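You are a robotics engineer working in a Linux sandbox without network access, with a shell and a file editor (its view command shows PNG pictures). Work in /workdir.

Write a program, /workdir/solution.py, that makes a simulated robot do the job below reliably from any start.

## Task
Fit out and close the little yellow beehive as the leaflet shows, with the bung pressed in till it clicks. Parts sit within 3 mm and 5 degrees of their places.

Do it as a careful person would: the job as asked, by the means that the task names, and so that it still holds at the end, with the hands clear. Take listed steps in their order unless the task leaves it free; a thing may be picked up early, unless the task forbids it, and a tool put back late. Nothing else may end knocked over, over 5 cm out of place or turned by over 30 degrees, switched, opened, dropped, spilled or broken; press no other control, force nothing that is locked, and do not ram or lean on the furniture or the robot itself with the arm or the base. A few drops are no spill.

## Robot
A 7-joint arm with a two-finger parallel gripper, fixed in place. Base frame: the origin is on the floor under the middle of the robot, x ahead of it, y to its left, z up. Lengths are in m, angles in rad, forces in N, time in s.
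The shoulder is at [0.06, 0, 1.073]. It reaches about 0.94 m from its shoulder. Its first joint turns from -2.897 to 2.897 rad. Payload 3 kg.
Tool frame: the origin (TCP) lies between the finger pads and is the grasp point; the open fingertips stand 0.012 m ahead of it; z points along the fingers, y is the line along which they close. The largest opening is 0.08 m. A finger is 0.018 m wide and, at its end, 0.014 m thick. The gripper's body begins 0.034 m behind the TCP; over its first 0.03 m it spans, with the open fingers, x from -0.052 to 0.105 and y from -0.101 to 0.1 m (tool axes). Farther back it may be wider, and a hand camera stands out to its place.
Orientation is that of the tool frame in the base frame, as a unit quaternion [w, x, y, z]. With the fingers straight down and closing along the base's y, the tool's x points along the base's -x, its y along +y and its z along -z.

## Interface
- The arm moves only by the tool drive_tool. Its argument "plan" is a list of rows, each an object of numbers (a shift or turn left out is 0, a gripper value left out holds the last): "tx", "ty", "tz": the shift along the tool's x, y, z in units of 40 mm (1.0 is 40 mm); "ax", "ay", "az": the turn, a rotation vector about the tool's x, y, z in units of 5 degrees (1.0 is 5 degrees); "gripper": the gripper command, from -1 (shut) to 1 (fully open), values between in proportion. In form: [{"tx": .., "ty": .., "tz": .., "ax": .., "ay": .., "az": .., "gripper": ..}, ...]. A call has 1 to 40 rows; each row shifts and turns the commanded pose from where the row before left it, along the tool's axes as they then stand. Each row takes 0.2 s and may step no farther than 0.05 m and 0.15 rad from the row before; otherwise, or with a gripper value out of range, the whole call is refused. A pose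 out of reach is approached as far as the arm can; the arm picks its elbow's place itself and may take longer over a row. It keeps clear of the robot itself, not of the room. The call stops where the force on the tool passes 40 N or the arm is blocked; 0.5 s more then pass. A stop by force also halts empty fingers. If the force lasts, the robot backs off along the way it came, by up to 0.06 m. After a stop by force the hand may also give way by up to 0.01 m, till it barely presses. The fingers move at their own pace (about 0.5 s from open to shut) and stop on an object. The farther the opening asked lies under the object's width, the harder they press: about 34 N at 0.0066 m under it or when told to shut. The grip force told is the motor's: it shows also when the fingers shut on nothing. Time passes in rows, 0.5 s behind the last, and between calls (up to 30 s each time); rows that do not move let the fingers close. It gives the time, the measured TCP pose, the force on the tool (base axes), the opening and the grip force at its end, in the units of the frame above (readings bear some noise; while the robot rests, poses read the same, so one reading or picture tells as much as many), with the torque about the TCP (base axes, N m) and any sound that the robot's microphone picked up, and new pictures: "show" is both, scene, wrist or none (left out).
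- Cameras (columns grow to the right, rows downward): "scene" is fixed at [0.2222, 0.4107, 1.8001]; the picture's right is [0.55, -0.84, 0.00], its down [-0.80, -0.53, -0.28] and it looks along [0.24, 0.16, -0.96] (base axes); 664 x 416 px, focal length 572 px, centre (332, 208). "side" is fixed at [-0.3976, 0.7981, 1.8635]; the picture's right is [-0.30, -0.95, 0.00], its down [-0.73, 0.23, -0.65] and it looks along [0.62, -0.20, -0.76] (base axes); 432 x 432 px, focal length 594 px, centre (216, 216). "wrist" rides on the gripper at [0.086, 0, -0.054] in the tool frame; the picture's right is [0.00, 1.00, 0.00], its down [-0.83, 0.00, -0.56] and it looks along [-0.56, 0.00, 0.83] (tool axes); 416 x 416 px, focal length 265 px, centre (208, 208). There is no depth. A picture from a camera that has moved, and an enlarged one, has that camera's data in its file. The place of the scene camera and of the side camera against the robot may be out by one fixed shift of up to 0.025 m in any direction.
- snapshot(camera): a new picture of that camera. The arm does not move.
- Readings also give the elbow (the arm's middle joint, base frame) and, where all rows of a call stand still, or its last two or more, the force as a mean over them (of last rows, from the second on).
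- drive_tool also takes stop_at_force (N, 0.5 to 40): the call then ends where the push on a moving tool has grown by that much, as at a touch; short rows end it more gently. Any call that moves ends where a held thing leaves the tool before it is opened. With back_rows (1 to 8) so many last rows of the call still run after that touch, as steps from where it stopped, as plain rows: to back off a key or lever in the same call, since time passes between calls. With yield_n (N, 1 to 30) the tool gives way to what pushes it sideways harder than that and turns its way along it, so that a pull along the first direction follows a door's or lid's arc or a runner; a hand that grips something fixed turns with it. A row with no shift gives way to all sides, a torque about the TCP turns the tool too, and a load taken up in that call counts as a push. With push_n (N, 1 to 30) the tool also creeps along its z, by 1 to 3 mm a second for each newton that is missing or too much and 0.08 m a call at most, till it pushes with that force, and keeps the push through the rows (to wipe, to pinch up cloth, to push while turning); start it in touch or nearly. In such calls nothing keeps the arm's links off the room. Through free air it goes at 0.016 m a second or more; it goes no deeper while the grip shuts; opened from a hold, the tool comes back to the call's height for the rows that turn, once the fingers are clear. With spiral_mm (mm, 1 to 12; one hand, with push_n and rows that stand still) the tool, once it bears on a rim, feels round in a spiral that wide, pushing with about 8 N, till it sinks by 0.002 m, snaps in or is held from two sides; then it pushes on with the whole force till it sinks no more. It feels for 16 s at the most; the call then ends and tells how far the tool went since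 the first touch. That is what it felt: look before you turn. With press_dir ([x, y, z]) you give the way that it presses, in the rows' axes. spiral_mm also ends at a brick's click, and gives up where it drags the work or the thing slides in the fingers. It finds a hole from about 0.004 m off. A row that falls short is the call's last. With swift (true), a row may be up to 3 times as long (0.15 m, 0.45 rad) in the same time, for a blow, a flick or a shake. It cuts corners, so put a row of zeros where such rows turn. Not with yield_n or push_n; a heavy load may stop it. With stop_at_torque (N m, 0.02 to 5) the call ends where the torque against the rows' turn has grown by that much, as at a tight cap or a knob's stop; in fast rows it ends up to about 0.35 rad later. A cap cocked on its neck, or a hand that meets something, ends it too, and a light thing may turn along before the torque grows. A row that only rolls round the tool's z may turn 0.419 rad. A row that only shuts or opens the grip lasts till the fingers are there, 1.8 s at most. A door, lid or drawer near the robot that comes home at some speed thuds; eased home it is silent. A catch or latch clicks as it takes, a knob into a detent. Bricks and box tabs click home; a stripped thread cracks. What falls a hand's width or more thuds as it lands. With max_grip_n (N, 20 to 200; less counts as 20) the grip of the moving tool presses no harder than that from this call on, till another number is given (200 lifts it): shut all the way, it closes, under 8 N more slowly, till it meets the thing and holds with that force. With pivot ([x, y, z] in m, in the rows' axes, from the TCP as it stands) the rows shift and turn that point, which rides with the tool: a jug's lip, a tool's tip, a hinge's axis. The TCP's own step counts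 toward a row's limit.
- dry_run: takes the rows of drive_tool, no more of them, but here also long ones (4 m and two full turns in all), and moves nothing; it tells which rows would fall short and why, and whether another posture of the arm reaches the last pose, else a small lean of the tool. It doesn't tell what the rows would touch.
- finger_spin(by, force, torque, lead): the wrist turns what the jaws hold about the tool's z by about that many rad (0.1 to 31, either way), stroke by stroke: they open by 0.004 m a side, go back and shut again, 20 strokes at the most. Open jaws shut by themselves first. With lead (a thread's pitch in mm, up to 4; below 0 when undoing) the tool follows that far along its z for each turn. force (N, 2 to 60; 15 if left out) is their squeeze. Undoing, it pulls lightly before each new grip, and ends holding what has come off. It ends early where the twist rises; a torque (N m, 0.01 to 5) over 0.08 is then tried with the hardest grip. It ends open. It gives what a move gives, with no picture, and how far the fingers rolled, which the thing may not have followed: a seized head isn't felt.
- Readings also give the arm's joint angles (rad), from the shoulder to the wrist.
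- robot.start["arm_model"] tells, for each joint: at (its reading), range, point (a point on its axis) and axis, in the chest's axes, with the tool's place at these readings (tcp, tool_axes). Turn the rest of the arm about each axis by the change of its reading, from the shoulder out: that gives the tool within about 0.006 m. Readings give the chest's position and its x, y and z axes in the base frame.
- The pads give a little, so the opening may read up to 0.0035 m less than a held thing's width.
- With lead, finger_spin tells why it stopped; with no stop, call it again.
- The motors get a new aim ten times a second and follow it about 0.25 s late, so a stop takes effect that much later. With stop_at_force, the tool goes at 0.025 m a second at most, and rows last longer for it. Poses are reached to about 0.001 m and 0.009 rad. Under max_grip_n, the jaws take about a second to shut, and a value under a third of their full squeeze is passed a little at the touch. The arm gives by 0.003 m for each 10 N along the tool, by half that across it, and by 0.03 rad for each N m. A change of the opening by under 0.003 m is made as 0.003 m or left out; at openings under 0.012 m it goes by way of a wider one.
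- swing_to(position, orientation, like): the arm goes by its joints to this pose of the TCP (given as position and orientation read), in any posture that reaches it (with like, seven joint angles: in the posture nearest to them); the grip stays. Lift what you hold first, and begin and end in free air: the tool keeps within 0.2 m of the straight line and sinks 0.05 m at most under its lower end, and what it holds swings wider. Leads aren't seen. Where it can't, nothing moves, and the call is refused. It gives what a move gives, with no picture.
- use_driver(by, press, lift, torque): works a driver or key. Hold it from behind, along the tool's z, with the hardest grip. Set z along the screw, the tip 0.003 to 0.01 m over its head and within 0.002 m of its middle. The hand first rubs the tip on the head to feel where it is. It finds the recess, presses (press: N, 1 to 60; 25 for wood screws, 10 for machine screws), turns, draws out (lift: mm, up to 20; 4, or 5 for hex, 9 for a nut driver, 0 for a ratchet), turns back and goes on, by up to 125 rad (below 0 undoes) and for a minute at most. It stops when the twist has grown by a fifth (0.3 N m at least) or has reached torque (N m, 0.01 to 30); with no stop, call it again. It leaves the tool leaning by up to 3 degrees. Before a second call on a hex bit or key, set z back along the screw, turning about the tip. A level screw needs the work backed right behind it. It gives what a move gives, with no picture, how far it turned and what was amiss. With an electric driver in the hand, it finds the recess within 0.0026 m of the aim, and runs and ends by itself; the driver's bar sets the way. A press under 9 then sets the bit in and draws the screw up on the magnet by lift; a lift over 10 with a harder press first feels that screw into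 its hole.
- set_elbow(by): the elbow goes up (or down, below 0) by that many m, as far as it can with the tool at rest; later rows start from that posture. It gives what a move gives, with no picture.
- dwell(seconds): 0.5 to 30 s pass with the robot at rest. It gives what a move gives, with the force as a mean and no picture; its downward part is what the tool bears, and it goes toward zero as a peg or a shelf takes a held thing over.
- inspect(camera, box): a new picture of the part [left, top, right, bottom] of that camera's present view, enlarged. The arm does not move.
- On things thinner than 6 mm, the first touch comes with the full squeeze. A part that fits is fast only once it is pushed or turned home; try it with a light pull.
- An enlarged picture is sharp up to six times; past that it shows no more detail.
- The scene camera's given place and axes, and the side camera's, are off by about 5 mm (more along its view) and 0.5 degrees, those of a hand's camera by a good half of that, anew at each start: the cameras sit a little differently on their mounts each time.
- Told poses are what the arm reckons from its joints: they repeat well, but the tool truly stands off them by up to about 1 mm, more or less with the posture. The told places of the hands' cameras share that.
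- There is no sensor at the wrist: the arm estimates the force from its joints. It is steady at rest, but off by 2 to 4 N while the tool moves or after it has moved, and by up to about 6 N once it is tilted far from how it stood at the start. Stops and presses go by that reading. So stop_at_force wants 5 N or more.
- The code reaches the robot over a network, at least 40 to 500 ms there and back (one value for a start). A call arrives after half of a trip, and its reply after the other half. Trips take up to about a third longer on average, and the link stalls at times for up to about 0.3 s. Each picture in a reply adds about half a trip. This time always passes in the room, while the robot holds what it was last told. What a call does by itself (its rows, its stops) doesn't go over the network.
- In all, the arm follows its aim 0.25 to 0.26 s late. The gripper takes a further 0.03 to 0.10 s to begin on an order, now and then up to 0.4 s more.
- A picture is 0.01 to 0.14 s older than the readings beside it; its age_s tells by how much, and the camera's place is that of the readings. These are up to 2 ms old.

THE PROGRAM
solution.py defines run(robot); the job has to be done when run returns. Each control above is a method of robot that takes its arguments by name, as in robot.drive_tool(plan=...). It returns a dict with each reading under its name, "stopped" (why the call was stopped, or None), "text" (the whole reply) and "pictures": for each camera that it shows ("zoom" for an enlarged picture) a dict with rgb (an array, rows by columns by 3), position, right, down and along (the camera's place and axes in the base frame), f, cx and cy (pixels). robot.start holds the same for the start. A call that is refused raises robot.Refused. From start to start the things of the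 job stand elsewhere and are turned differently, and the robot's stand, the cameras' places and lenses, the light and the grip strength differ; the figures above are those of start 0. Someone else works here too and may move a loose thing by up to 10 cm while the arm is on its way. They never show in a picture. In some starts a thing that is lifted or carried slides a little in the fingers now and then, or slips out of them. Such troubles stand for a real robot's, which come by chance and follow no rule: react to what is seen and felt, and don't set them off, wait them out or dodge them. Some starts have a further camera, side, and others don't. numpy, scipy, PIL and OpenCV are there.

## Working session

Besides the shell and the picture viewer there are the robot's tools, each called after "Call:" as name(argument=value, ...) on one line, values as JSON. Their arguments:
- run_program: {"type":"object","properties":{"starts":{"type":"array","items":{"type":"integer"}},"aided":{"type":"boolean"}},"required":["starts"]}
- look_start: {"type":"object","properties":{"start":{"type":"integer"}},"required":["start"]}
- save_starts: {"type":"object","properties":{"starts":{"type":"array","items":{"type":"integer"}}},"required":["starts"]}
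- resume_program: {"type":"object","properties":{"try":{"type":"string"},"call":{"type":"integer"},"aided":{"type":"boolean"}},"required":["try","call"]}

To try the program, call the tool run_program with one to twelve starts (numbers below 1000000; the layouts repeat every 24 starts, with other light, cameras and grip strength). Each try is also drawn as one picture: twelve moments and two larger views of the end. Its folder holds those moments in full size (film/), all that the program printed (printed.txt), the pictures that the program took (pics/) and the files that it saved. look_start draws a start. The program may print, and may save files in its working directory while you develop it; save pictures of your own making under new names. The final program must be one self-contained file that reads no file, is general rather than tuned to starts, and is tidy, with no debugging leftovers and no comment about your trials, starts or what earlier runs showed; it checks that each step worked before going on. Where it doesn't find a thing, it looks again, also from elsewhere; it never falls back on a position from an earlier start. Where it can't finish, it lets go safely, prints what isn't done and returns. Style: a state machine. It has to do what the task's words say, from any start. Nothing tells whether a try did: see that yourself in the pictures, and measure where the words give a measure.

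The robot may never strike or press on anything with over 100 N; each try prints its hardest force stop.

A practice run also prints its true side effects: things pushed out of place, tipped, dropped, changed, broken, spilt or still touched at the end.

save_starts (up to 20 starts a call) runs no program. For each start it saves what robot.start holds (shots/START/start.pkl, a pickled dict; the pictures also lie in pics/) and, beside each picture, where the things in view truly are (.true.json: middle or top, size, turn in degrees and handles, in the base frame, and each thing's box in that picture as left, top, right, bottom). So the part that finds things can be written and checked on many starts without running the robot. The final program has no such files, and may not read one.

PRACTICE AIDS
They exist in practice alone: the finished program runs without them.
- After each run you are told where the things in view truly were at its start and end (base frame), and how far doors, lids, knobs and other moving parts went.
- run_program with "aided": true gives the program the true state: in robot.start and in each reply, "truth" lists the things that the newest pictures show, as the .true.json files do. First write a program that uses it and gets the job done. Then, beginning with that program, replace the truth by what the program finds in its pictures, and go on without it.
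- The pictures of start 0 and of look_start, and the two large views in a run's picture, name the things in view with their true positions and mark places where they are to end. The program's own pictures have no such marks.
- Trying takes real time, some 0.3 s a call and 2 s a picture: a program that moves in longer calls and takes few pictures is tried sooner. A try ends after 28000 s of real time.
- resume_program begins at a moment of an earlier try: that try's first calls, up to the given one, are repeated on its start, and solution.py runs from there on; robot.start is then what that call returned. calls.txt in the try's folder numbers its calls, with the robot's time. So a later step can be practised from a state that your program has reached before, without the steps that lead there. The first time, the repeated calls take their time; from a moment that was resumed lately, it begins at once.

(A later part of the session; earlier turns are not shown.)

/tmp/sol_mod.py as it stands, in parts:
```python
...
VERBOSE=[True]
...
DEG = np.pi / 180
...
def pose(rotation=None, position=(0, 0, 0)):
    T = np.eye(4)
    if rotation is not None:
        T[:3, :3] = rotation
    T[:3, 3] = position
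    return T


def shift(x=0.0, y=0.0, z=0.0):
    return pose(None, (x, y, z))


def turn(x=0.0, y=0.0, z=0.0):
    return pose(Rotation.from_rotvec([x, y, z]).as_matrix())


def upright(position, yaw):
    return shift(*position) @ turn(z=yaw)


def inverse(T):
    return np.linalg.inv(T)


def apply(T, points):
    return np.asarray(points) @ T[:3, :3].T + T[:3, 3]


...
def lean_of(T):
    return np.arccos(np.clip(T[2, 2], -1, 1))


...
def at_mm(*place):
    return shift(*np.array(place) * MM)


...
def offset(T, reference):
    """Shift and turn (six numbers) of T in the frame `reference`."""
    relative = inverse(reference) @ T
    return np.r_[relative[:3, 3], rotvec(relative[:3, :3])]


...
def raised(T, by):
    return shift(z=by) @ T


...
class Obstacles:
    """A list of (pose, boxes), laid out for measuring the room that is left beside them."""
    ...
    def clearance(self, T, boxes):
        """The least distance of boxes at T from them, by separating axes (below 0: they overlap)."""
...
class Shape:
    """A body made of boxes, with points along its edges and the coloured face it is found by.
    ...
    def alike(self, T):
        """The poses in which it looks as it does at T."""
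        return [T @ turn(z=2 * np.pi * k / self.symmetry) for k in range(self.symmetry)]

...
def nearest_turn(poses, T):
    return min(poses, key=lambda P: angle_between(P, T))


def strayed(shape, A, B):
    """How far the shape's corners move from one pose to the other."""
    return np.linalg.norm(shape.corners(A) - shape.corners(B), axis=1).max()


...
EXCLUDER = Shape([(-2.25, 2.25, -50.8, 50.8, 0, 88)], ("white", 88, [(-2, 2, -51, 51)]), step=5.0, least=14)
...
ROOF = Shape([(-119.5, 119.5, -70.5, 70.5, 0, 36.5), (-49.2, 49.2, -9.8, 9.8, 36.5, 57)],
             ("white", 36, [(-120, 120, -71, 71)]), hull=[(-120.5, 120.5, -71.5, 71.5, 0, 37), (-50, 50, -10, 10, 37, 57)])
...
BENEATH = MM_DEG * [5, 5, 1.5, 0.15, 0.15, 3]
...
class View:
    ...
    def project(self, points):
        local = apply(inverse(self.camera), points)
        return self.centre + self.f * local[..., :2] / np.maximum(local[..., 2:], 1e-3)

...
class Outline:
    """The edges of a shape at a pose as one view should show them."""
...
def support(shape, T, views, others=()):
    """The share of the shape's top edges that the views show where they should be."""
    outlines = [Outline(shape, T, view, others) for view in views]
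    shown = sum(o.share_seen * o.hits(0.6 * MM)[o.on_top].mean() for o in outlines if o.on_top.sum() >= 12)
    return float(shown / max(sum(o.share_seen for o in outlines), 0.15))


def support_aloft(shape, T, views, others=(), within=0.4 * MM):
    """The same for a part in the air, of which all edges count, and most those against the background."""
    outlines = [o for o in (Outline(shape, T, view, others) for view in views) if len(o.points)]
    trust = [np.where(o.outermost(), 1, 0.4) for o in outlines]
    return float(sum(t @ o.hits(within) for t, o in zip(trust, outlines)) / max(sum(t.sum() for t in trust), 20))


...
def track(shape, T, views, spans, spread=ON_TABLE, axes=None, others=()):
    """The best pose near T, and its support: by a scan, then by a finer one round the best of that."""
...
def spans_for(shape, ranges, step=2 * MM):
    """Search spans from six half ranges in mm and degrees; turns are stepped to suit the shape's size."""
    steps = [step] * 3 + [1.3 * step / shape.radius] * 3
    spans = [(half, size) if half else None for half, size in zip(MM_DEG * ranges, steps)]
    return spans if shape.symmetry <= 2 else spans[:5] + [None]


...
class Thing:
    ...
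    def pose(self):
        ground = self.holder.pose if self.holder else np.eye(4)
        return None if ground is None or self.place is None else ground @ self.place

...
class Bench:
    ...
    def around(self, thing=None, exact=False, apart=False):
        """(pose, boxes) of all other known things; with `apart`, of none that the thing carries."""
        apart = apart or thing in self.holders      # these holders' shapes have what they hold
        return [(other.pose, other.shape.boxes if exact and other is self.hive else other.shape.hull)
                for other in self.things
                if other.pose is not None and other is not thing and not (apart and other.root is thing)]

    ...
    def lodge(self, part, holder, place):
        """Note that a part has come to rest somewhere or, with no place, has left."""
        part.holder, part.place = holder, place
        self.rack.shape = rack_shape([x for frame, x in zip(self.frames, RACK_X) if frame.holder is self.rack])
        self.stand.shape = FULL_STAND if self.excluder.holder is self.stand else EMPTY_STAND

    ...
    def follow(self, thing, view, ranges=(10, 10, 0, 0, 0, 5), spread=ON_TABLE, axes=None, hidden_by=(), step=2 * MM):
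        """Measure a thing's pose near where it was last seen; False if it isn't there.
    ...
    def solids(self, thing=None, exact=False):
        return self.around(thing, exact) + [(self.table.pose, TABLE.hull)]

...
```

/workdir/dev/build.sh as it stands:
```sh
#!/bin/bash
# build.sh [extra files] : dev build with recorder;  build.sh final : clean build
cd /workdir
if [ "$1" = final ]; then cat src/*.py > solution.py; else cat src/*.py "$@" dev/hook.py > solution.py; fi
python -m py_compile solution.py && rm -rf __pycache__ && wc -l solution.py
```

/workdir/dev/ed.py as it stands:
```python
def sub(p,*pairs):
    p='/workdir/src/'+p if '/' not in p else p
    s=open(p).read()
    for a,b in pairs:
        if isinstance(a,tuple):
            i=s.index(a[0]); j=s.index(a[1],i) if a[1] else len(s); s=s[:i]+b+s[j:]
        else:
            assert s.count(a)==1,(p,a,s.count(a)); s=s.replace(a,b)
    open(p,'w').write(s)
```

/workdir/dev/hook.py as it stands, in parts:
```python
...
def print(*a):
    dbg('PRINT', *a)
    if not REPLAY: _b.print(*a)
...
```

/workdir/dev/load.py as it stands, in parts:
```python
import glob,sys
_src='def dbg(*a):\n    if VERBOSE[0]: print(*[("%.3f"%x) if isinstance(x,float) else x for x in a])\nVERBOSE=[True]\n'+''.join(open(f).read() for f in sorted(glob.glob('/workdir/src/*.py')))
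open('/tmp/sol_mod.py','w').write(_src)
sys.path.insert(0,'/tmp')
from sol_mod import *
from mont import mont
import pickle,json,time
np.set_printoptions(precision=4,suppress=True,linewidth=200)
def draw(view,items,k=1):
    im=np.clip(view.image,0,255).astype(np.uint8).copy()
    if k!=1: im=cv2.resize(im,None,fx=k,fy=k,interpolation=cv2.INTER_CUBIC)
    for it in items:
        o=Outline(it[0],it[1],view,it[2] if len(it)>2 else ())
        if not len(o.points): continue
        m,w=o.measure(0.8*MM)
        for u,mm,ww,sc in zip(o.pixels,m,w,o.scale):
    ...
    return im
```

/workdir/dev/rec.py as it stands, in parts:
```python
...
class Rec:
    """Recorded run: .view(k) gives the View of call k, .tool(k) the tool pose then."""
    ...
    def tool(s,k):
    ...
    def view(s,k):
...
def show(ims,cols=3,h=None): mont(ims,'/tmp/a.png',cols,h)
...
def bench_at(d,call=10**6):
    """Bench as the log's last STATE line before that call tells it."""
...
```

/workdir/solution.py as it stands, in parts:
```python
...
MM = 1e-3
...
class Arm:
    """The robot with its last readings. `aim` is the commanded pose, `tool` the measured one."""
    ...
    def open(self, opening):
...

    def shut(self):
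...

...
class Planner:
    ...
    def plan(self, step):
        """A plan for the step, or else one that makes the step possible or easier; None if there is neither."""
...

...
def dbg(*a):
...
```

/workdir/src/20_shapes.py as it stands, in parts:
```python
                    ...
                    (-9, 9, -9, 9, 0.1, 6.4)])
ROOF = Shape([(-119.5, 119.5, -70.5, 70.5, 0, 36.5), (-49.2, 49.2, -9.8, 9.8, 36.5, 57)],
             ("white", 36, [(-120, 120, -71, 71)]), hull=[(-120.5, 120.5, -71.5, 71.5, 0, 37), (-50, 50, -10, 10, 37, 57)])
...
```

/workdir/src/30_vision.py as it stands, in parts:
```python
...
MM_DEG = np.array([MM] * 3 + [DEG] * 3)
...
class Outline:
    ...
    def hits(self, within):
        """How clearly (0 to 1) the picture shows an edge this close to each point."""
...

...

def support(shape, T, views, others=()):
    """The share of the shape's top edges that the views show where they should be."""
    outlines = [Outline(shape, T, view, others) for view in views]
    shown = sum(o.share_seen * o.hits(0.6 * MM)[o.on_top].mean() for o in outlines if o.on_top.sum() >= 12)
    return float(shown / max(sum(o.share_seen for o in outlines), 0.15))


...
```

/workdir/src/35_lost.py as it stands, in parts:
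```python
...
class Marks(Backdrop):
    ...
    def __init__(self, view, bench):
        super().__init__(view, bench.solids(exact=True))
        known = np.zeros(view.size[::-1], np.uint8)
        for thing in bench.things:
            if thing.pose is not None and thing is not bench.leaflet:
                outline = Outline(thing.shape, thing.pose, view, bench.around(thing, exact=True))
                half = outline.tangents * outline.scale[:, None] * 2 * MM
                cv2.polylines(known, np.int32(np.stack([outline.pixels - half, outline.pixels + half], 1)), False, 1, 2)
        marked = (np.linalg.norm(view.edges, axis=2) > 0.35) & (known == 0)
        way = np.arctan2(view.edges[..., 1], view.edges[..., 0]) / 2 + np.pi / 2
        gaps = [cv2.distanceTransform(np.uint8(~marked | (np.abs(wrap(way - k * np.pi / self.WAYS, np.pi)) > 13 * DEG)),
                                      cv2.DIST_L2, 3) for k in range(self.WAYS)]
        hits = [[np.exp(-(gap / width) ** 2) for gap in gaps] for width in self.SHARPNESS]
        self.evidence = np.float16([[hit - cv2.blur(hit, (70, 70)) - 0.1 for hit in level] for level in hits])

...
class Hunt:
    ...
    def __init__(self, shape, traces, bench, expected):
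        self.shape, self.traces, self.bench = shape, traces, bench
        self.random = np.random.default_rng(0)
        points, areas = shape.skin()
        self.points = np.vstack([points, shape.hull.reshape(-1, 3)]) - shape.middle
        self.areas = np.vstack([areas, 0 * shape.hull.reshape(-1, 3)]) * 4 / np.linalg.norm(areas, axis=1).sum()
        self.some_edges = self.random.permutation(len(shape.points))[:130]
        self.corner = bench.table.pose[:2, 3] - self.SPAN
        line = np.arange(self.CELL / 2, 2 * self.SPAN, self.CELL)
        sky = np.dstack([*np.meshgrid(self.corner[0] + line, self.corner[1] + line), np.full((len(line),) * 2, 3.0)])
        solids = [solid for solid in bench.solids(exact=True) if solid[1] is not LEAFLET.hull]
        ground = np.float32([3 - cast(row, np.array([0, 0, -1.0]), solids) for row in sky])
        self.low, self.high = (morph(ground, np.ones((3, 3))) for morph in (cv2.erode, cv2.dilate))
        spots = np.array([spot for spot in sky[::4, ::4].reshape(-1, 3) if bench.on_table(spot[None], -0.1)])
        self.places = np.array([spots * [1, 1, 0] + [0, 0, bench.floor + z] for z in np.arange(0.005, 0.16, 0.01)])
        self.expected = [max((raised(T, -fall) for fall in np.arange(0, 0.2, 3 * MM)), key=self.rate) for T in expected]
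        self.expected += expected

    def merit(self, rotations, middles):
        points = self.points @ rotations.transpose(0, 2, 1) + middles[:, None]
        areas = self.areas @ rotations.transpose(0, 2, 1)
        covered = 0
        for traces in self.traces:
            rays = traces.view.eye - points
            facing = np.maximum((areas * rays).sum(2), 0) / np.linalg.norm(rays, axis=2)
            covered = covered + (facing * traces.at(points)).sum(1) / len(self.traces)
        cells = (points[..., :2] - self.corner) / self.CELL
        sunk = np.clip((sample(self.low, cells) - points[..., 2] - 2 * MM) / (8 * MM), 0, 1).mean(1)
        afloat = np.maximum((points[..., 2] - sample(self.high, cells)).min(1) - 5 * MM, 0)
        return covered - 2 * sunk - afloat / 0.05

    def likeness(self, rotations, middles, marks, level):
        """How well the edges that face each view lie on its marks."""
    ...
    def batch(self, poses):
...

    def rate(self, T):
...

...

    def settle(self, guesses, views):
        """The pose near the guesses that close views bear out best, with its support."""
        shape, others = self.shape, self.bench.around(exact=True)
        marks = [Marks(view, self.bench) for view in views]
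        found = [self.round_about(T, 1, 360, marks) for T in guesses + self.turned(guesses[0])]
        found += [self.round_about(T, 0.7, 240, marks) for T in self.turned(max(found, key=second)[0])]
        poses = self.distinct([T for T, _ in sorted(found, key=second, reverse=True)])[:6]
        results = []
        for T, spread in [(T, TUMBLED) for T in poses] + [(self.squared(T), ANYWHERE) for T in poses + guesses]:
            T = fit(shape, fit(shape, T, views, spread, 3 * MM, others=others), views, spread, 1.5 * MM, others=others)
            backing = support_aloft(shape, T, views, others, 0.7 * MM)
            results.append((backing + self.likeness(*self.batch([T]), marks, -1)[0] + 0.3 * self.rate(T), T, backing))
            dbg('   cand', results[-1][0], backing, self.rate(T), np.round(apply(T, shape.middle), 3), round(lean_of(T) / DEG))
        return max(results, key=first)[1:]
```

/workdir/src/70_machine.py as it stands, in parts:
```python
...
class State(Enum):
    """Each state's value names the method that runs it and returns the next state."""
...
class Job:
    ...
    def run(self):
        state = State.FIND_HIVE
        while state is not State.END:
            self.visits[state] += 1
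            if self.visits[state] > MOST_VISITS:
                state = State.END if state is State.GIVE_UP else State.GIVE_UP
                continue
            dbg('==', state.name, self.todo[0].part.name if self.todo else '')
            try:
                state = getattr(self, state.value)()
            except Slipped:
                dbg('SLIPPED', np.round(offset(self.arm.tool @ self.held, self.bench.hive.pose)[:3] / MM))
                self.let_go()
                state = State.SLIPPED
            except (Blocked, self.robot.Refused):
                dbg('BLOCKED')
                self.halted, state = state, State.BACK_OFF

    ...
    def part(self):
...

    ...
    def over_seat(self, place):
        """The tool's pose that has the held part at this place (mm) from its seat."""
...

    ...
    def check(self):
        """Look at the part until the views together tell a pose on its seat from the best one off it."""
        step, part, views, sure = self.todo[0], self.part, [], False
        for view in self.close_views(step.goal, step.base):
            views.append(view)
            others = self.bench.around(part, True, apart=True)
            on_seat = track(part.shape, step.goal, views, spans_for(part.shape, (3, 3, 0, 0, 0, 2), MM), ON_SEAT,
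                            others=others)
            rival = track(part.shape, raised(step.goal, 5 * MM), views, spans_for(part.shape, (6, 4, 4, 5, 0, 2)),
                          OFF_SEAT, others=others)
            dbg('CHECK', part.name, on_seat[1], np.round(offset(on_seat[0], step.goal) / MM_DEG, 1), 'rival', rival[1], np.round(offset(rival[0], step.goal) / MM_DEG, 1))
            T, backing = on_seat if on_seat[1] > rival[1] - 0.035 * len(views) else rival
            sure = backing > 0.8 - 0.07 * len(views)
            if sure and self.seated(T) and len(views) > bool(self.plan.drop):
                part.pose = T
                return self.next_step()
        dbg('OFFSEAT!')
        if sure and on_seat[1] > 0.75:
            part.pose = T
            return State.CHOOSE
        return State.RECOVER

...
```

View /tmp/a.png

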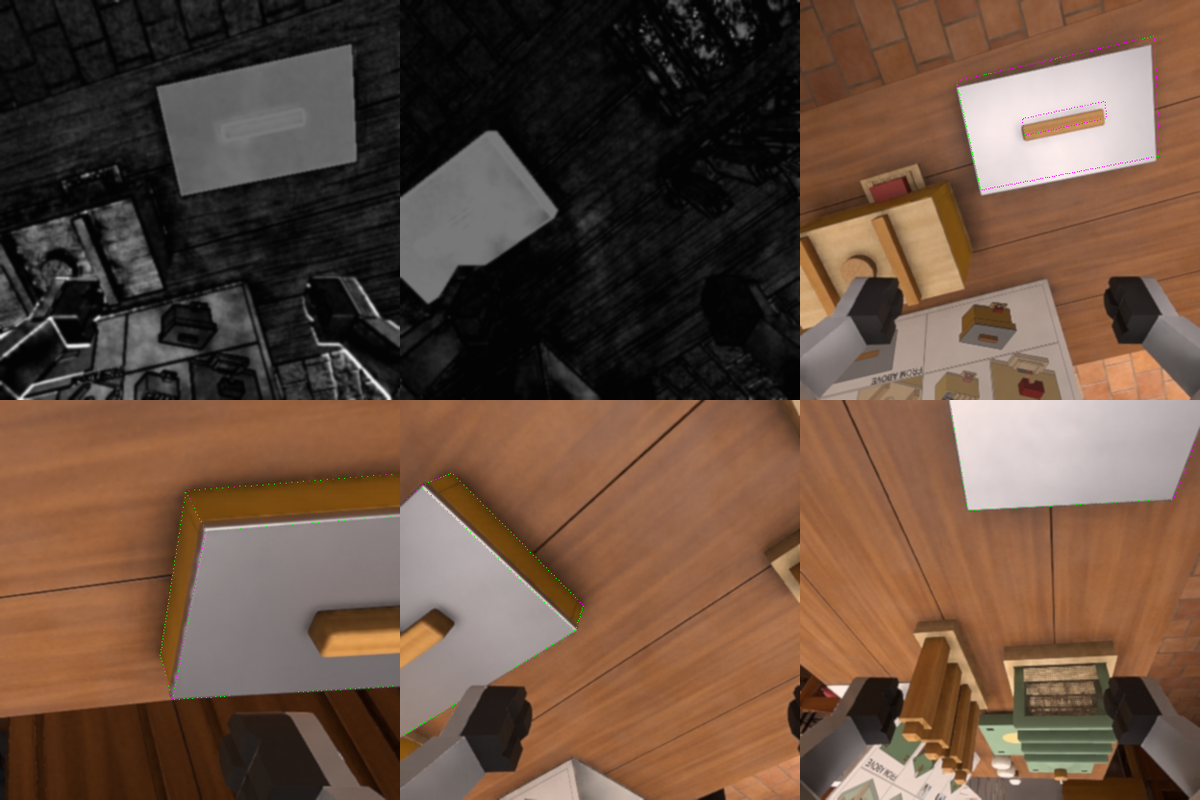

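```bash
cd /workdir/dev; cat > /tmp/e.py <<'E'
from ed import sub
sub('35_lost.py',
('''        return covered - 2 * sunk - afloat / 0.05
''','''        buried = np.maximum(self.bench.floor - 3 * MM - points[..., 2].min(1), 0)
        return covered - 2 * sunk - afloat / 0.05 - buried / 0.02
'''),
('np.exp(-(gap / width) ** 2)','np.exp(-(np.minimum(gap, 99) / width) ** 2)'))
sub('70_machine.py',('self.halted, state = state, State.BACK_OFF','''self.halted = self.halted if state is State.BACK_OFF else state
                state = State.BACK_OFF'''))
E
python - < /tmp/e.py
cat > drops.py <<'E'


import random as _random
DROP = {'left': None, 'done': set(), 'rng': None}
DROP_ONLY = None
_carry, _drive = Job.carry, Arm.drive
def _carry2(self):
    if DROP['rng'] is None: DROP['rng'] = _random.Random(int(self.arm.mount[0, 3] * 1e9))
    name = self.part.name
    if name not in DROP['done'] and not self.todo[0].aside and (DROP_ONLY is None or any(w in name for w in DROP_ONLY)):
        DROP['done'].add(name)
        there = self.over_seat(self.plan.step.halts[0])
        d = (there - self.arm.aim)[:3, 3]
        DROP['left'] = DROP['rng'].uniform(0.15, 0.98) * (np.linalg.norm(d[:2]) + abs(d[2]))
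    try: return _carry(self)
    finally: DROP['left'] = None
def _drive2(self, poses, **options):
    if DROP['left'] is not None and self.load:
        for k, (A, B) in enumerate(zip([self.aim] + poses, poses)):
            DROP['left'] -= np.linalg.norm((A - B)[:3, 3])
            if DROP['left'] < 0:
                DROP['left'] = None
                _drive(self, poses[:k + 1], **options)
                self.open(max(self.width + 4 * MM, 13 * MM)); dbg('INDUCED!')
                self.shut()
                raise Slipped
    return _drive(self, poses, **options)
Job.carry, Arm.drive = _carry2, _drive2
E
./build.sh; cp ../solution.py /tmp/sol_plain.py
```

```text
2128 solution.py
```

Call:
run_program(starts=[29,78], aided=true)

```text
start 29: the program ran to its end; ended at 1108 s after 608 calls; force stops 0; side effects: none; picture: runs/025_start29/film.png
truly, at the start (base frame, m): comb frame middle [0.808, -0.084, 0.797], turned -90.0 degrees; comb frame middle [0.808, -0.131, 0.797], turned -90.0 degrees; comb frame middle [0.809, -0.178, 0.797], turned -90.0 degrees; comb frame middle [0.809, -0.225, 0.797], turned -90.0 degrees; queen excluder middle [0.643, -0.061, 0.789], turned -90.0 degrees; bee feeder middle [0.61, -0.147, 0.784], turned -115.0 degrees; entrance block middle [0.894, -0.304, 0.751], turned -88.0 degrees; crown board middle [0.808, 0.359, 0.75], turned -94.0 degrees; hive roof middle [0.628, 0.361, 0.768], turned -90.0 degrees; feed hole bung middle [0.617, -0.242, 0.749], turned -44.0 degrees
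truly, at the end (base frame, m): comb frame middle [0.744, 0.18, 0.797], turned -90.0 degrees; comb frame middle [0.745, 0.146, 0.797], turned -90.0 degrees; comb frame middle [0.745, 0.111, 0.797], turned -90.0 degrees; comb frame middle [0.745, 0.077, 0.797], turned -90.0 degrees; queen excluder middle [0.745, 0.054, 0.794], turned -90.0 degrees; bee feeder middle [0.745, 0.027, 0.794], turned -90.0 degrees; entrance block middle [0.672, 0.13, 0.761], turned 90.0 degrees; crown board middle [0.744, 0.099, 0.85], turned -90.0 degrees; hive roof middle [0.745, 0.098, 0.858], turned -90.0 degrees; feed hole bung middle [0.744, 0.099, 0.849], turned -44.0 degrees; mating hive body middle [0.727, 0.1, 0.79], turned -90.0 degrees; frame holder middle [0.807, -0.154, 0.79], turned -89.0 degrees; excluder holder middle [0.643, -0.063, 0.751], turned -90.0 degrees; beehive leaflet middle [0.988, 0.142, 0.873], turned -90.0 degrees

start 78: the program ran to its end; ended at 246 s after 91 calls; force stops 0; side effects: none; picture: runs/025_start78/film.png
truly, at the start (base frame, m): comb frame middle [0.511, 0.484, 0.797], turned -46.0 degrees; comb frame middle [0.544, 0.451, 0.797], turned -46.0 degrees; comb frame middle [0.577, 0.417, 0.797], turned -46.0 degrees; comb frame middle [0.61, 0.384, 0.797], turned -46.0 degrees; queen excluder middle [0.415, 0.35, 0.789], turned -69.0 degrees; bee feeder middle [0.531, 0.292, 0.784], turned -151.0 degrees; entrance block middle [0.705, 0.505, 0.751], turned 143.0 degrees; crown board middle [0.183, 0.81, 0.75], turned -42.0 degrees; hive roof middle [0.099, 0.662, 0.768], turned -48.0 degrees; feed hole bung middle [0.438, 0.248, 0.749], turned 71.0 degrees
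truly, at the end (base frame, m): comb frame middle [0.511, 0.484, 0.797], turned -46.0 degrees; comb frame middle [0.544, 0.451, 0.797], turned -46.0 degrees; comb frame middle [0.577, 0.417, 0.797], turned -46.0 degrees; comb frame middle [0.61, 0.384, 0.797], turned -46.0 degrees; queen excluder middle [0.383, 0.529, 0.794], turned -45.0 degrees; bee feeder middle [0.531, 0.292, 0.784], turned -151.0 degrees; entrance block middle [0.705, 0.505, 0.751], turned 143.0 degrees; crown board middle [0.183, 0.81, 0.75], turned -42.0 degrees; hive roof middle [0.099, 0.662, 0.768], turned -48.0 degrees; feed hole bung middle [0.438, 0.248, 0.749], turned 71.0 degrees; mating hive body middle [0.337, 0.549, 0.79], turned -45.0 degrees; beehive leaflet middle [0.519, 0.731, 0.873], turned -45.0 degrees; frame holder middle [0.56, 0.434, 0.79], turned -46.0 degrees; excluder holder middle [0.415, 0.349, 0.751], turned -69.0 degrees
Not done: queen excluder, feeder, comb frame 1, comb frame 2, comb frame 3, comb frame 4, entrance block, crown board, bung, roof
```

```bash
cd /workdir/dev; python ev.py 025; python errs.py 025
```

```text
025_start29 609 OK  0.0 0.0 1.0 1.0 0.0 1.0 0.0 1.4 1.4 2.1 HELD1@139 CLEARING!@300
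025_start78 92 BAD 0.8 253.9/74 158.4 190.4 223.0 255.9 429.0/8 315.3/3 340.9 284.8/3 HELD1@55 INSERT FAILED@55 OFFSEAT!@75 FOUND!@89 PRINT@89
025  29  0.0,-0.0| 0.0,-0.0| 1.0,-0.0| 1.0, 0.0| 0.0, 0.0| 0.0,-1.0|-0.0, 0.0| 1.0,-1.0| 1.0,-1.0| 2.0,-0.0
025  78  0.7, 0.4|    -    |    -    |    -    |    -    |    -    |    -    |    -    |    -    |    -    
```

```bash
cd /workdir/dev; ./rng 025_start78 30 95 140 | grep -v "cand"; ./rng 025_start29 575 610 130
```

```text
[36] shut 4.300 [ 0.11 -0.02 -0.53 0.01 0.24 -0.03] [ 0.3 1.2 -2. ]
[43] held 0.876 [-0.1 -0.1 -0.1 0.1 -0.1 -0.1]
[43] follow hive body 0.944 [ 0.2 -0.2 0.3 0 0. 0 ] seen 0.554
[52] mouth True [-0.5 -0.6 94.6 -0.1 -0.1 -0.1]
[53] down False [-0.4 -0.4 89.4 -0.1 -0.1 -0.1] [ 2.8 0.4 -0.6]
[55] HELD1 0.975 [-0.4 -0.1 -4.3 0.2 -1.2 0 ]
[55] INSERT FAILED 93.385
[59] held 0.982 [-0.4 0 -4.2 0.2 -1.2 0 ]
[59] follow hive body 0.961 [ 0 0 -0.1 0 0. 0 ] seen 0.534
[64] mouth True [ 0.1 0.1 94. 0.1 -0.2 -0.2]
[66] down False [ 0.6 2.7 3.9 -0.1 -0.1 -0.1] [ 1.5 1.3 -0.6]
[71] follow hive body 0.962 [-0.1 -0.3 0 -0.1 0.1 0 ] seen 0.774
[71] CHECK queen excluder 0.683 [ 1.3 0.4 0 0 0 0.1] rival 0.665 [ 3. -7.4 5.8 -3.3 0.5 1.4]
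[73] follow hive body 0.937 [ 0 0.3 0.1 0 0 0 ] seen 0.911
[73] CHECK queen excluder 0.648 [ 1.4 0.5 0 0 0 0.1] rival 0.667 [ 5.7 -4.9 1.5 -4.5 -0.2 2.8]
[75] follow hive body 0.969 [ 0.1 0.4 0 0 0 0 ] seen 0.687
[75] CHECK queen excluder 0.545 [ 1.3 0 -0.2 0 0 0 ] rival 0.538 [ 1.4 -0.1 -0.1 0.6 0 -0.1]
[75] OFFSEAT!
[75] == RECOVER queen excluder
[83] HUNT queen excluder [[[0.70889, 0.70531, 0.00225, 0.38221], [-0.70531, 0.7089, -0.00068, 0.5297], [-0.00207, -0.0011, 1.0, 0.74941]], [
[85] follow hive body 0.975 [-0.3 0.4 0.1 0 0 0 ] seen 0.664
[87] follow hive body 0.962 [ 0.2 -0.2 0 0. 0 0 ] seen 0.790
[89] follow hive body 0.946 [ 0.6 0.1 -0.2 0.1 0 0 ] seen 0.754
[89] FOUND! 0.884 0.366 [ 46.3 0.5 96.1 -0.9 147.5 -2.6] middle [0.3987 0.5127 0.7985] lean 147.567
[89] == CHOOSE queen excluder
[89] == GIVE_UP queen excluder
[89] PRINT Not done: queen excluder, feeder, comb frame 1, comb frame 2, comb frame 3, comb frame 4, entrance block, crown board, bung, roof
[89] == FINISH queen excluder
[91] cpu 54.247

[575] shut 20.000 [ 0.03 0.08 -0.39 -0.33 -0.22 -0.7 ] [ 1.6 -0.2 1.5]
[581] held 0.816 [0 0.1 0 0.2 0 0.2]
[599] mouth True [-0.2 -0.4 3. -0.2 0.3 0.5]
[600] down False [-0.3 0.6 0.7 0.2 0.2 0.6] [ 0.8 -0.2 -2.9]
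[605] follow hive body 0.656 [-0.9 0.1 0 0 0. 0.2] seen 0.198
[605] CHECK roof 0.909 [ 1.7 -0.2 0.1 0.1 0.1 0.3] rival 0.902 [ 1.8 -0.5 0.4 0 0.2 0.3]
[607] CHECK roof 0.938 [ 1.5 0.2 0 0.2 0.1 0.3] rival 0.925 [1.5 0.3 0 0.4 0.1 0.3]
[607] == FINISH 
[608] cpu 73.721
```

```bash
cd /workdir/dev; cat > /tmp/t.py <<'E'
from rec import *
VERBOSE[0]=False
d='025_start78'; R=Rec(d); b=bench_at(d,75); b.lodge(b.excluder,b.hive,at_mm(47.3,0.4,10)); ims=[]
for k in (71,73,75):
    v=R.view(k); b.follow(b.hive,v,(8,8,0,0,0,3),BENEATH); oth=b.around(b.excluder,True)
    im=draw(v,[(EXCLUDER,b.excluder.pose,oth)],2); c=(v.project(apply(b.excluder.pose,[(0,0,.06)]))[0]*2).astype(int); c=np.clip(c,200,632)
    ims.append(im[c[1]-200:c[1]+200,c[0]-200:c[0]+200])
    o=Outline(EXCLUDER,b.excluder.pose,v,oth); print(o.share_seen,support(EXCLUDER,b.excluder.pose,[v],oth),support_aloft(EXCLUDER,b.excluder.pose,[v],oth,.7*MM),v.grain,np.median(o.scale)/1000)
show(ims,3,500)
E
PYTHONPATH=$PYTHONPATH:. python /tmp/t.py; grep -h "CHECK [a-z]" ../runs/02[045]*/log.txt | grep -v "==" | sed 's/^[^ ]* CHECK //; s/ \[.*rival/ /; s/ \[.*//' | awk '{n=$1; printf "%s %s\n", n, $(NF-1)}' | sort | awk '{a[$1]=a[$1]" "substr($2,2,3)} END{for(k in a) print k, a[k]}'
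```

```text
0.8970588235294118 0.688524603843689 0.6831378960100356 4.0829477 1.6580582737487612
0.8382352941176471 0.6842105388641357 0.6119680633334993 3.98776 1.786490879241133
0.9558823529411765 0.07692307978868484 0.4080917907578963 4.2637424 1.3132077557666644
crown  .93 .96 .97 .97
bung  .68 .82 .83 .85 .88
feeder  .48 .54 .58 .58 .59 .61 .64 .65 .72 .76 .78 .86 .86
entrance  .59 .63 .71 .88 .91 .95
comb  .69 .72 .89 .90 .92 .95 .96 .97 .98 .98 .98 .98 .98 .99 .99 .99 .99 .99 .99 .99 .00 .00 .00 .00 .00 .00 .00 .00 .00 .00 .00 .00 .00 .00 .00 .00
frame  .88 .94 .95 .98
roof  .90 .93 .96 .96
queen  .54 .64 .68 .77 .85 .90 .90 .92 .92 .96 .00
```

View /tmp/a.png

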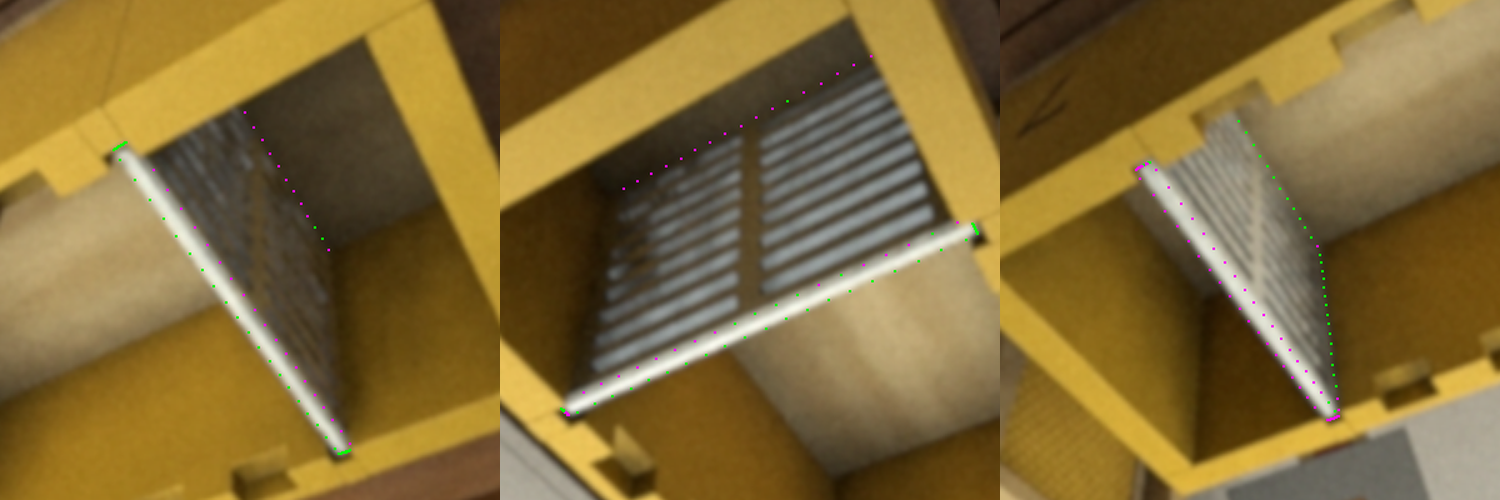

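```bash
cd /workdir/dev; cat > /tmp/e.py <<'E'
from ed import sub
sub('30_vision.py',
('def support(shape, T, views, others=()):','def support(shape, T, views, others=(), within=0.6 * MM):'),
('o.hits(0.6 * MM)[o.on_top]','o.hits(within)[o.on_top]'))
sub('35_lost.py',
('''        self.expected = [max((raised(T, -fall) for fall in np.arange(0, 0.2, 3 * MM)), key=self.rate) for T in expected]
        self.expected += expected
''','''        self.expected = expected + [max((raised(T, -fall) for fall in np.arange(0, 0.2, 3 * MM)), key=self.rate)
                                    for T in expected]
        self.seats = expected
'''),
('''    def settle(self, guesses''','''    def doubt(self, T):
        """What speaks against a pose whatever the pictures show."""
        if any(strayed(self.shape, nearest_turn(self.shape.alike(T), P), P) < 6 * MM for P in self.seats):
            return -0.15
        overlap = -Obstacles(self.bench.solids(exact=True)).clearance(T, self.shape.hull)
        return np.clip(overlap / (10 * MM) - 0.15, 0, 0.4) + 0.1 * (lean_of(T) > 110 * DEG)

    def settle(self, guesses'''),
('''            results.append((backing + self.likeness(*self.batch([T]), marks, -1)[0] + 0.3 * self.rate(T), T, backing))
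''','''            likeness = self.likeness(*self.batch([T]), marks, -1)[0]
            results.append((backing + likeness + 0.3 * self.rate(T) - self.doubt(T), T, backing))
'''),
("backing, self.rate(T), np.round","backing, likeness, self.rate(T), self.doubt(T), np.round"))
sub('70_machine.py',
('''            T, backing = on_seat if on_seat[1] > rival[1] - 0.035 * len(views) else rival
            sure = backing > 0.8 - 0.07 * len(views)
''','''            T = (on_seat if on_seat[1] > rival[1] - 0.035 * len(views) else rival)[0]
            sure = support(part.shape, T, views, others, 1.2 * MM) > 0.95 - 0.15 * len(views)
'''))
E
python - < /tmp/e.py; cat > /tmp/t.py <<'E'
from rec import *
VERBOSE[0]=False
for d in ('020_start1','020_start32','025_start29'):
    R=Rec(d); L=[l for l in R.txt.split('\n') if 'follow roof' in l]; ks=[int(l[1:l.index(']')]) for l in L][:2]; b=bench_at(d,ks[0])
    t=R.T(ks[0],'hive roof'); T0=upright((*t['centre'][:2],b.floor),t['yaw']*DEG)
    T0=nearest_turn([T0,T0@turn(z=np.pi)],inverse(turn(x=np.pi))@pose(R.tool(ks[1])[:3,:3])) if False else max([T0,T0@turn(z=np.pi)],key=lambda T:T[:3,0]@R.tool(ks[1])[:3,0])
    for k in ks:
        v=R.view(k); b.follow(b.roof,v,(10,10,0,0,0,10)); print(d,k,np.round(offset(nearest_turn(ROOF.alike(b.roof.pose),T0),T0)/MM_DEG,1))
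    hv=R.T(ks[0],'mating hive body'); H=upright((*hv['centre'][:2],.74),hv['yaw']*DEG)@shift(y=.018); print('  hive err in tool x', (b.hive.pose-H)[:3,3]@H[:3,0]/MM*np.sign(H[:3,0]@T0[:3,0]),'sign',np.sign(H[:3,0]@T0[:3,0]))
show([draw(R.view(k),[(ROOF,b.roof.pose)],2) for k in ks],2,600)
E
PYTHONPATH=$PYTHONPATH:. python /tmp/t.py; python t_hunt.py 025_start78 020_start28:652 | grep -v cand
```

```text
020_start1 437 [-0.4 -0.  -0.2 -0.   0.   0.3]
020_start1 439 [-1.7 -0.2  0.2 -0.  -0.   0.3]
  hive err in tool x -0.48083261120682286 sign -1.0
020_start32 464 [-0.4  0.2 -0.  -0.   0.  -0.4]
020_start32 466 [-0.8  0.1  0.4 -0.  -0.  -0.4]
  hive err in tool x -0.08485281374231353 sign 1.0
025_start29 566 [-1.4 -0.2  0.3 -0.   0.   0.5]
025_start29 568 [-1.6 -0.5  0.4  0.  -0.   0.5]
  hive err in tool x -0.439999999999982 sign 1.0
ok  025_start78 75 queen exclud guess 29 mm r0.62 final 3.7 mm lean 2/0 b0.85 r0.44 at [47. -0. 55.] t 5 4 20
ok  020_start28 652 roof guess 9 mm r0.23 final 0.8 mm lean 0/0 b0.80 r0.23 at [-279.  -90.   29.] t 5 5 20
```

```bash
cd /workdir/dev; cat > /tmp/t.py <<'E'
from rec import *
VERBOSE[0]=False
C=[]
for d in ('020_start1','020_start32','025_start29','020_start28'):
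    R=Rec(d); L=[l for l in R.txt.split('\n') if 'follow roof' in l]; ks=[int(l[1:l.index(']')]) for l in L][:2]; b=bench_at(d,ks[0])
    t=R.T(ks[0],'hive roof'); T0=upright((*t['centre'][:2],b.floor),t['yaw']*DEG)
    T0=max([T0,T0@turn(z=np.pi)],key=lambda T:T[:3,0]@R.tool(ks[1])[:3,0])
    C+=[(R.view(k),T0,b.around(b.roof,True)) for k in ks]
for L,W,H,l,w,h in ((119.5,70.5,36.5,49.2,9.8,57),(120.2,70.5,36.5,49.2,9.8,57),(119.5,70.5,36.5,50,9.8,57),(120.2,71,36.8,50,9.8,57),(120.5,71.2,37,50,9.8,57),(120,70.7,37,50,9.8,57.5),(120,70.7,37,50.5,9.8,57.3)):
    S=Shape([(-L,L,-W,W,0,H),(-l,l,-w,w,H,h)]); out=[]
    for v,T0,o in C:
        T,s=track(S,T0,[v],spans_for(S,(4,4,0,0,0,1)),others=o); out.append((*offset(T,T0)[[0,2]]/MM,s))
    out=np.array(out); print((L,W,H,l,w,h),np.round(out[::2,0],1),np.round(out[1::2,0],1),'z %.2f'%out[:,1].mean(),'sup %.2f %.2f'%(out[::2,2].mean(),out[1::2,2].mean()))
E
PYTHONPATH=$PYTHONPATH:. python /tmp/t.py
```

```text
(119.5, 70.5, 36.5, 49.2, 9.8, 57) [-0.4 -0.3 -1.4 -0.5] [-1.8 -0.8 -1.7 -1.7] z 0.11 sup 0.96 0.88
(120.2, 70.5, 36.5, 49.2, 9.8, 57) [-1.   0.3 -0.6  0.1] [-0.4  0.3 -0.7 -0.3] z 0.12 sup 0.97 0.92
(119.5, 70.5, 36.5, 50, 9.8, 57) [-0.4 -0.3 -1.4 -0.5] [-1.8 -0.5 -1.6 -1.8] z 0.12 sup 0.96 0.89
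(120.2, 71, 36.8, 50, 9.8, 57) [-1.   0.2 -1.8  0.6] [-2.2 -0.5 -1.6 -2.4] z -0.54 sup 0.75 0.90
(120.5, 71.2, 37, 50, 9.8, 57) [ 0.7  0.9 -0.4  1.1] [-0.8 -0.3 -1.4 -0.9] z -0.35 sup 0.59 0.80
(120, 70.7, 37, 50, 9.8, 57.5) [-0.8 -0.  -1.9  0. ] [-1.5 -0.1 -1.1 -1.8] z -0.50 sup 0.92 0.90
(120, 70.7, 37, 50.5, 9.8, 57.3) [-0.9  0.1 -1.9  0.2] [-1.5 -0.5 -1.  -1.5] z -0.44 sup 0.85 0.90
```

```bash
cd /workdir/dev; sed -i 's/(-119.5, 119.5, -70.5, 70.5, 0, 36.5)/(-120.2, 120.2, -70.5, 70.5, 0, 36.5)/' ../src/20_shapes.py; ./build.sh dev/drops.py
```

```text
2165 solution.py
```

Call:
run_program(starts=[24,26,33,35], aided=true)

```text
start 24: the program ran to its end; ended at 165 s after 63 calls; force stops 0; side effects: none; picture: runs/026_start24/film.png
truly, at the start (base frame, m): comb frame middle [0.63, 0.496, 0.797], turned -40.0 degrees; comb frame middle [0.666, 0.465, 0.797], turned -40.0 degrees; comb frame middle [0.702, 0.435, 0.797], turned -40.0 degrees; comb frame middle [0.738, 0.404, 0.797], turned -40.0 degrees; queen excluder middle [0.501, 0.398, 0.789], turned -42.0 degrees; bee feeder middle [0.539, 0.309, 0.784], turned -51.0 degrees; entrance block middle [0.663, 0.28, 0.751], turned 172.0 degrees; crown board middle [0.305, 0.816, 0.75], turned -43.0 degrees; hive roof middle [0.169, 0.736, 0.768], turned -44.0 degrees; feed hole bung middle [0.586, 0.236, 0.749], turned -123.0 degrees; excluder holder middle [0.503, 0.396, 0.751], turned -42.0 degrees
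truly, at the end (base frame, m): comb frame middle [0.63, 0.496, 0.797], turned -40.0 degrees; comb frame middle [0.666, 0.465, 0.797], turned -40.0 degrees; comb frame middle [0.702, 0.435, 0.797], turned -40.0 degrees; comb frame middle [0.738, 0.404, 0.797], turned -40.0 degrees; queen excluder middle [0.559, 0.497, 0.768], turned -45.0 degrees; bee feeder middle [0.539, 0.309, 0.784], turned -51.0 degrees; entrance block middle [0.663, 0.28, 0.751], turned 172.0 degrees; crown board middle [0.305, 0.816, 0.75], turned -43.0 degrees; hive roof middle [0.169, 0.736, 0.768], turned -44.0 degrees; feed hole bung middle [0.586, 0.236, 0.749], turned -123.0 degrees; mating hive body middle [0.443, 0.585, 0.79], turned -45.0 degrees; excluder holder middle [0.503, 0.396, 0.751], turned -42.0 degrees; frame holder middle [0.684, 0.45, 0.79], turned -40.0 degrees; beehive leaflet middle [0.625, 0.766, 0.873], turned -45.0 degrees
Not done: queen excluder, feeder, comb frame 1, comb frame 2, comb frame 3, comb frame 4, entrance block, crown board, bung, roof

start 26: the program ran to its end; ended at 470 s after 219 calls; force stops 0; side effects: none; picture: runs/026_start26/film.png
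truly, at the start (base frame, m): comb frame middle [0.656, 0.488, 0.797], turned -47.0 degrees; comb frame middle [0.688, 0.453, 0.797], turned -47.0 degrees; comb frame middle [0.72, 0.419, 0.797], turned -47.0 degrees; comb frame middle [0.752, 0.385, 0.797], turned -47.0 degrees; queen excluder middle [0.545, 0.382, 0.789], turned -50.0 degrees; bee feeder middle [0.596, 0.326, 0.784], turned -46.0 degrees; entrance block middle [0.596, 0.224, 0.751], turned 74.0 degrees; crown board middle [0.338, 0.772, 0.75], turned -49.0 degrees; hive roof middle [0.207, 0.678, 0.768], turned -47.0 degrees; feed hole bung middle [0.649, 0.289, 0.749], turned 29.0 degrees
truly, at the end (base frame, m): 
Not done: comb frame 1, comb frame 2, comb frame 3, comb frame 4, entrance block, crown board, bung, roof

start 33: the program ran to its end; ended at 557 s after 125 calls; force stops 0; side effects: none; picture: runs/026_start33/film.png
truly, at the start (base frame, m): comb frame middle [0.735, 0.276, 0.797], turned -45.0 degrees; comb frame middle [0.768, 0.243, 0.797], turned -45.0 degrees; comb frame middle [0.802, 0.209, 0.797], turned -45.0 degrees; comb frame middle [0.835, 0.176, 0.797], turned -45.0 degrees; queen excluder middle [0.636, 0.173, 0.789], turned -42.0 degrees; bee feeder middle [0.446, 0.247, 0.784], turned 40.0 degrees; entrance block middle [0.738, 0.138, 0.751], turned 142.0 degrees; crown board middle [0.421, 0.583, 0.75], turned -45.0 degrees; hive roof middle [0.304, 0.448, 0.768], turned -47.0 degrees; feed hole bung middle [0.74, -0.028, 0.749], turned 87.0 degrees
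truly, at the end (base frame, m): comb frame middle [0.735, 0.276, 0.797], turned -45.0 degrees; comb frame middle [0.768, 0.243, 0.797], turned -45.0 degrees; comb frame middle [0.802, 0.209, 0.797], turned -45.0 degrees; comb frame middle [0.835, 0.176, 0.797], turned -45.0 degrees; queen excluder middle [0.514, 0.155, 0.742], turned 172.0 degrees; bee feeder middle [0.446, 0.247, 0.784], turned 40.0 degrees; entrance block middle [0.738, 0.138, 0.751], turned 142.0 degrees; crown board middle [0.421, 0.583, 0.75], turned -45.0 degrees; hive roof middle [0.304, 0.448, 0.768], turned -47.0 degrees; feed hole bung middle [0.74, -0.028, 0.749], turned 87.0 degrees; mating hive body middle [0.549, 0.337, 0.79], turned -45.0 degrees
Not done: queen excluder, feeder, comb frame 1, comb frame 2, comb frame 3, comb frame 4, entrance block, crown board, bung, roof

start 35: the program ran to its end; ended at 376 s after 163 calls; force stops 0; side effects: mh feeder is still touched; picture: runs/026_start35/film.png
truly, at the start (base frame, m): comb frame middle [0.645, 0.497, 0.797], turned -50.0 degrees; comb frame middle [0.675, 0.461, 0.797], turned -50.0 degrees; comb frame middle [0.704, 0.425, 0.797], turned -50.0 degrees; comb frame middle [0.734, 0.388, 0.797], turned -50.0 degrees; queen excluder middle [0.52, 0.356, 0.789], turned -28.0 degrees; bee feeder middle [0.588, 0.289, 0.784], turned 152.0 degrees; entrance block middle [0.692, 0.265, 0.751], turned 70.0 degrees; crown board middle [0.332, 0.801, 0.75], turned -46.0 degrees; hive roof middle [0.218, 0.693, 0.768], turned -45.0 degrees; feed hole bung middle [0.791, 0.342, 0.749], turned 57.0 degrees
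truly, at the end (base frame, m): comb frame middle [0.645, 0.498, 0.797], turned -51.0 degrees; comb frame middle [0.675, 0.461, 0.797], turned -51.0 degrees; comb frame middle [0.705, 0.425, 0.797], turned -51.0 degrees; comb frame middle [0.734, 0.389, 0.797], turned -51.0 degrees; queen excluder middle [0.523, 0.529, 0.794], turned -45.0 degrees; bee feeder middle [0.576, 0.324, 1.062], turned 160.0 degrees; entrance block middle [0.692, 0.265, 0.751], turned 70.0 degrees; crown board middle [0.332, 0.801, 0.75], turned -46.0 degrees; hive roof middle [0.218, 0.693, 0.768], turned -45.0 degrees; feed hole bung middle [0.791, 0.342, 0.749], turned 57.0 degrees; excluder holder middle [0.521, 0.356, 0.751], turned -28.0 degrees; frame holder middle [0.69, 0.443, 0.79], turned -51.0 degrees; mating hive body middle [0.479, 0.549, 0.79], turned -45.0 degrees
Not done: feeder, comb frame 1, comb frame 2, comb frame 3, comb frame 4, entrance block, crown board, bung, roof
```

```bash
cd /workdir/dev; python ev.py 026
```

```text
026_start24 64 BAD 101.6/52 239.4/6 180.6/5 213.4/5 246.6/5 279.9/5 401.4/37 283.5/2 397.3 330.9 thud@45 INDUCED!@45 SLIPPED@46 FOUND!@61 PRINT@61
026_start26 220 BAD 1.2 1.0 110.3/178 142.6/178 175.6/178 208.9/178 354.8/61 279.0/4 330.3 320.6/2 INDUCED!@89 SLIPPED@90 FOUND!@104 INDUCED!@201 SLIPPED@202 FOUND!@217 PRINT@217
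026_start33 126 BAD 188.3/90 175.3/85 168.1 199.5 231.6 264.2 308.3/7 290.2 429.5 290.3/2 thud@41 INDUCED!@41 SLIPPED@42 FOUND!@57 FOUND!@64 FOUND!@70 FOUND!@83 FOUND!@89 FOUND!@96 FOUND!@110 FOUND!@116 FOUND!@123 PRINT@123
026_start35 150 BAD 1.3 327.9/25 145.9/6 177.1/6 209.3/6 241.9/6 381.6/65 304.6 384.5 316.8 INDUCED!@79 SLIPPED@80 FOUND!@94 UNREACHED!@115 BLOCKED@115 UNREACHED!@117 BLOCKED@117 UNREACHED!@118 UNREACHED!@119 BLOCKED@119 UNREACHED!@120 UNREACHED!@121 BLOCKED@121 UNREACHED!@122 UNREACHED!@123 BLOCKED@123 UNREACHED!@124 UNREACHED!@125 BLOCKED@125 UNREACHED!@126 UNREACHED!@127 BLOCKED@127 UNREACHED!@128 UNREACHED!@129 BLO
```

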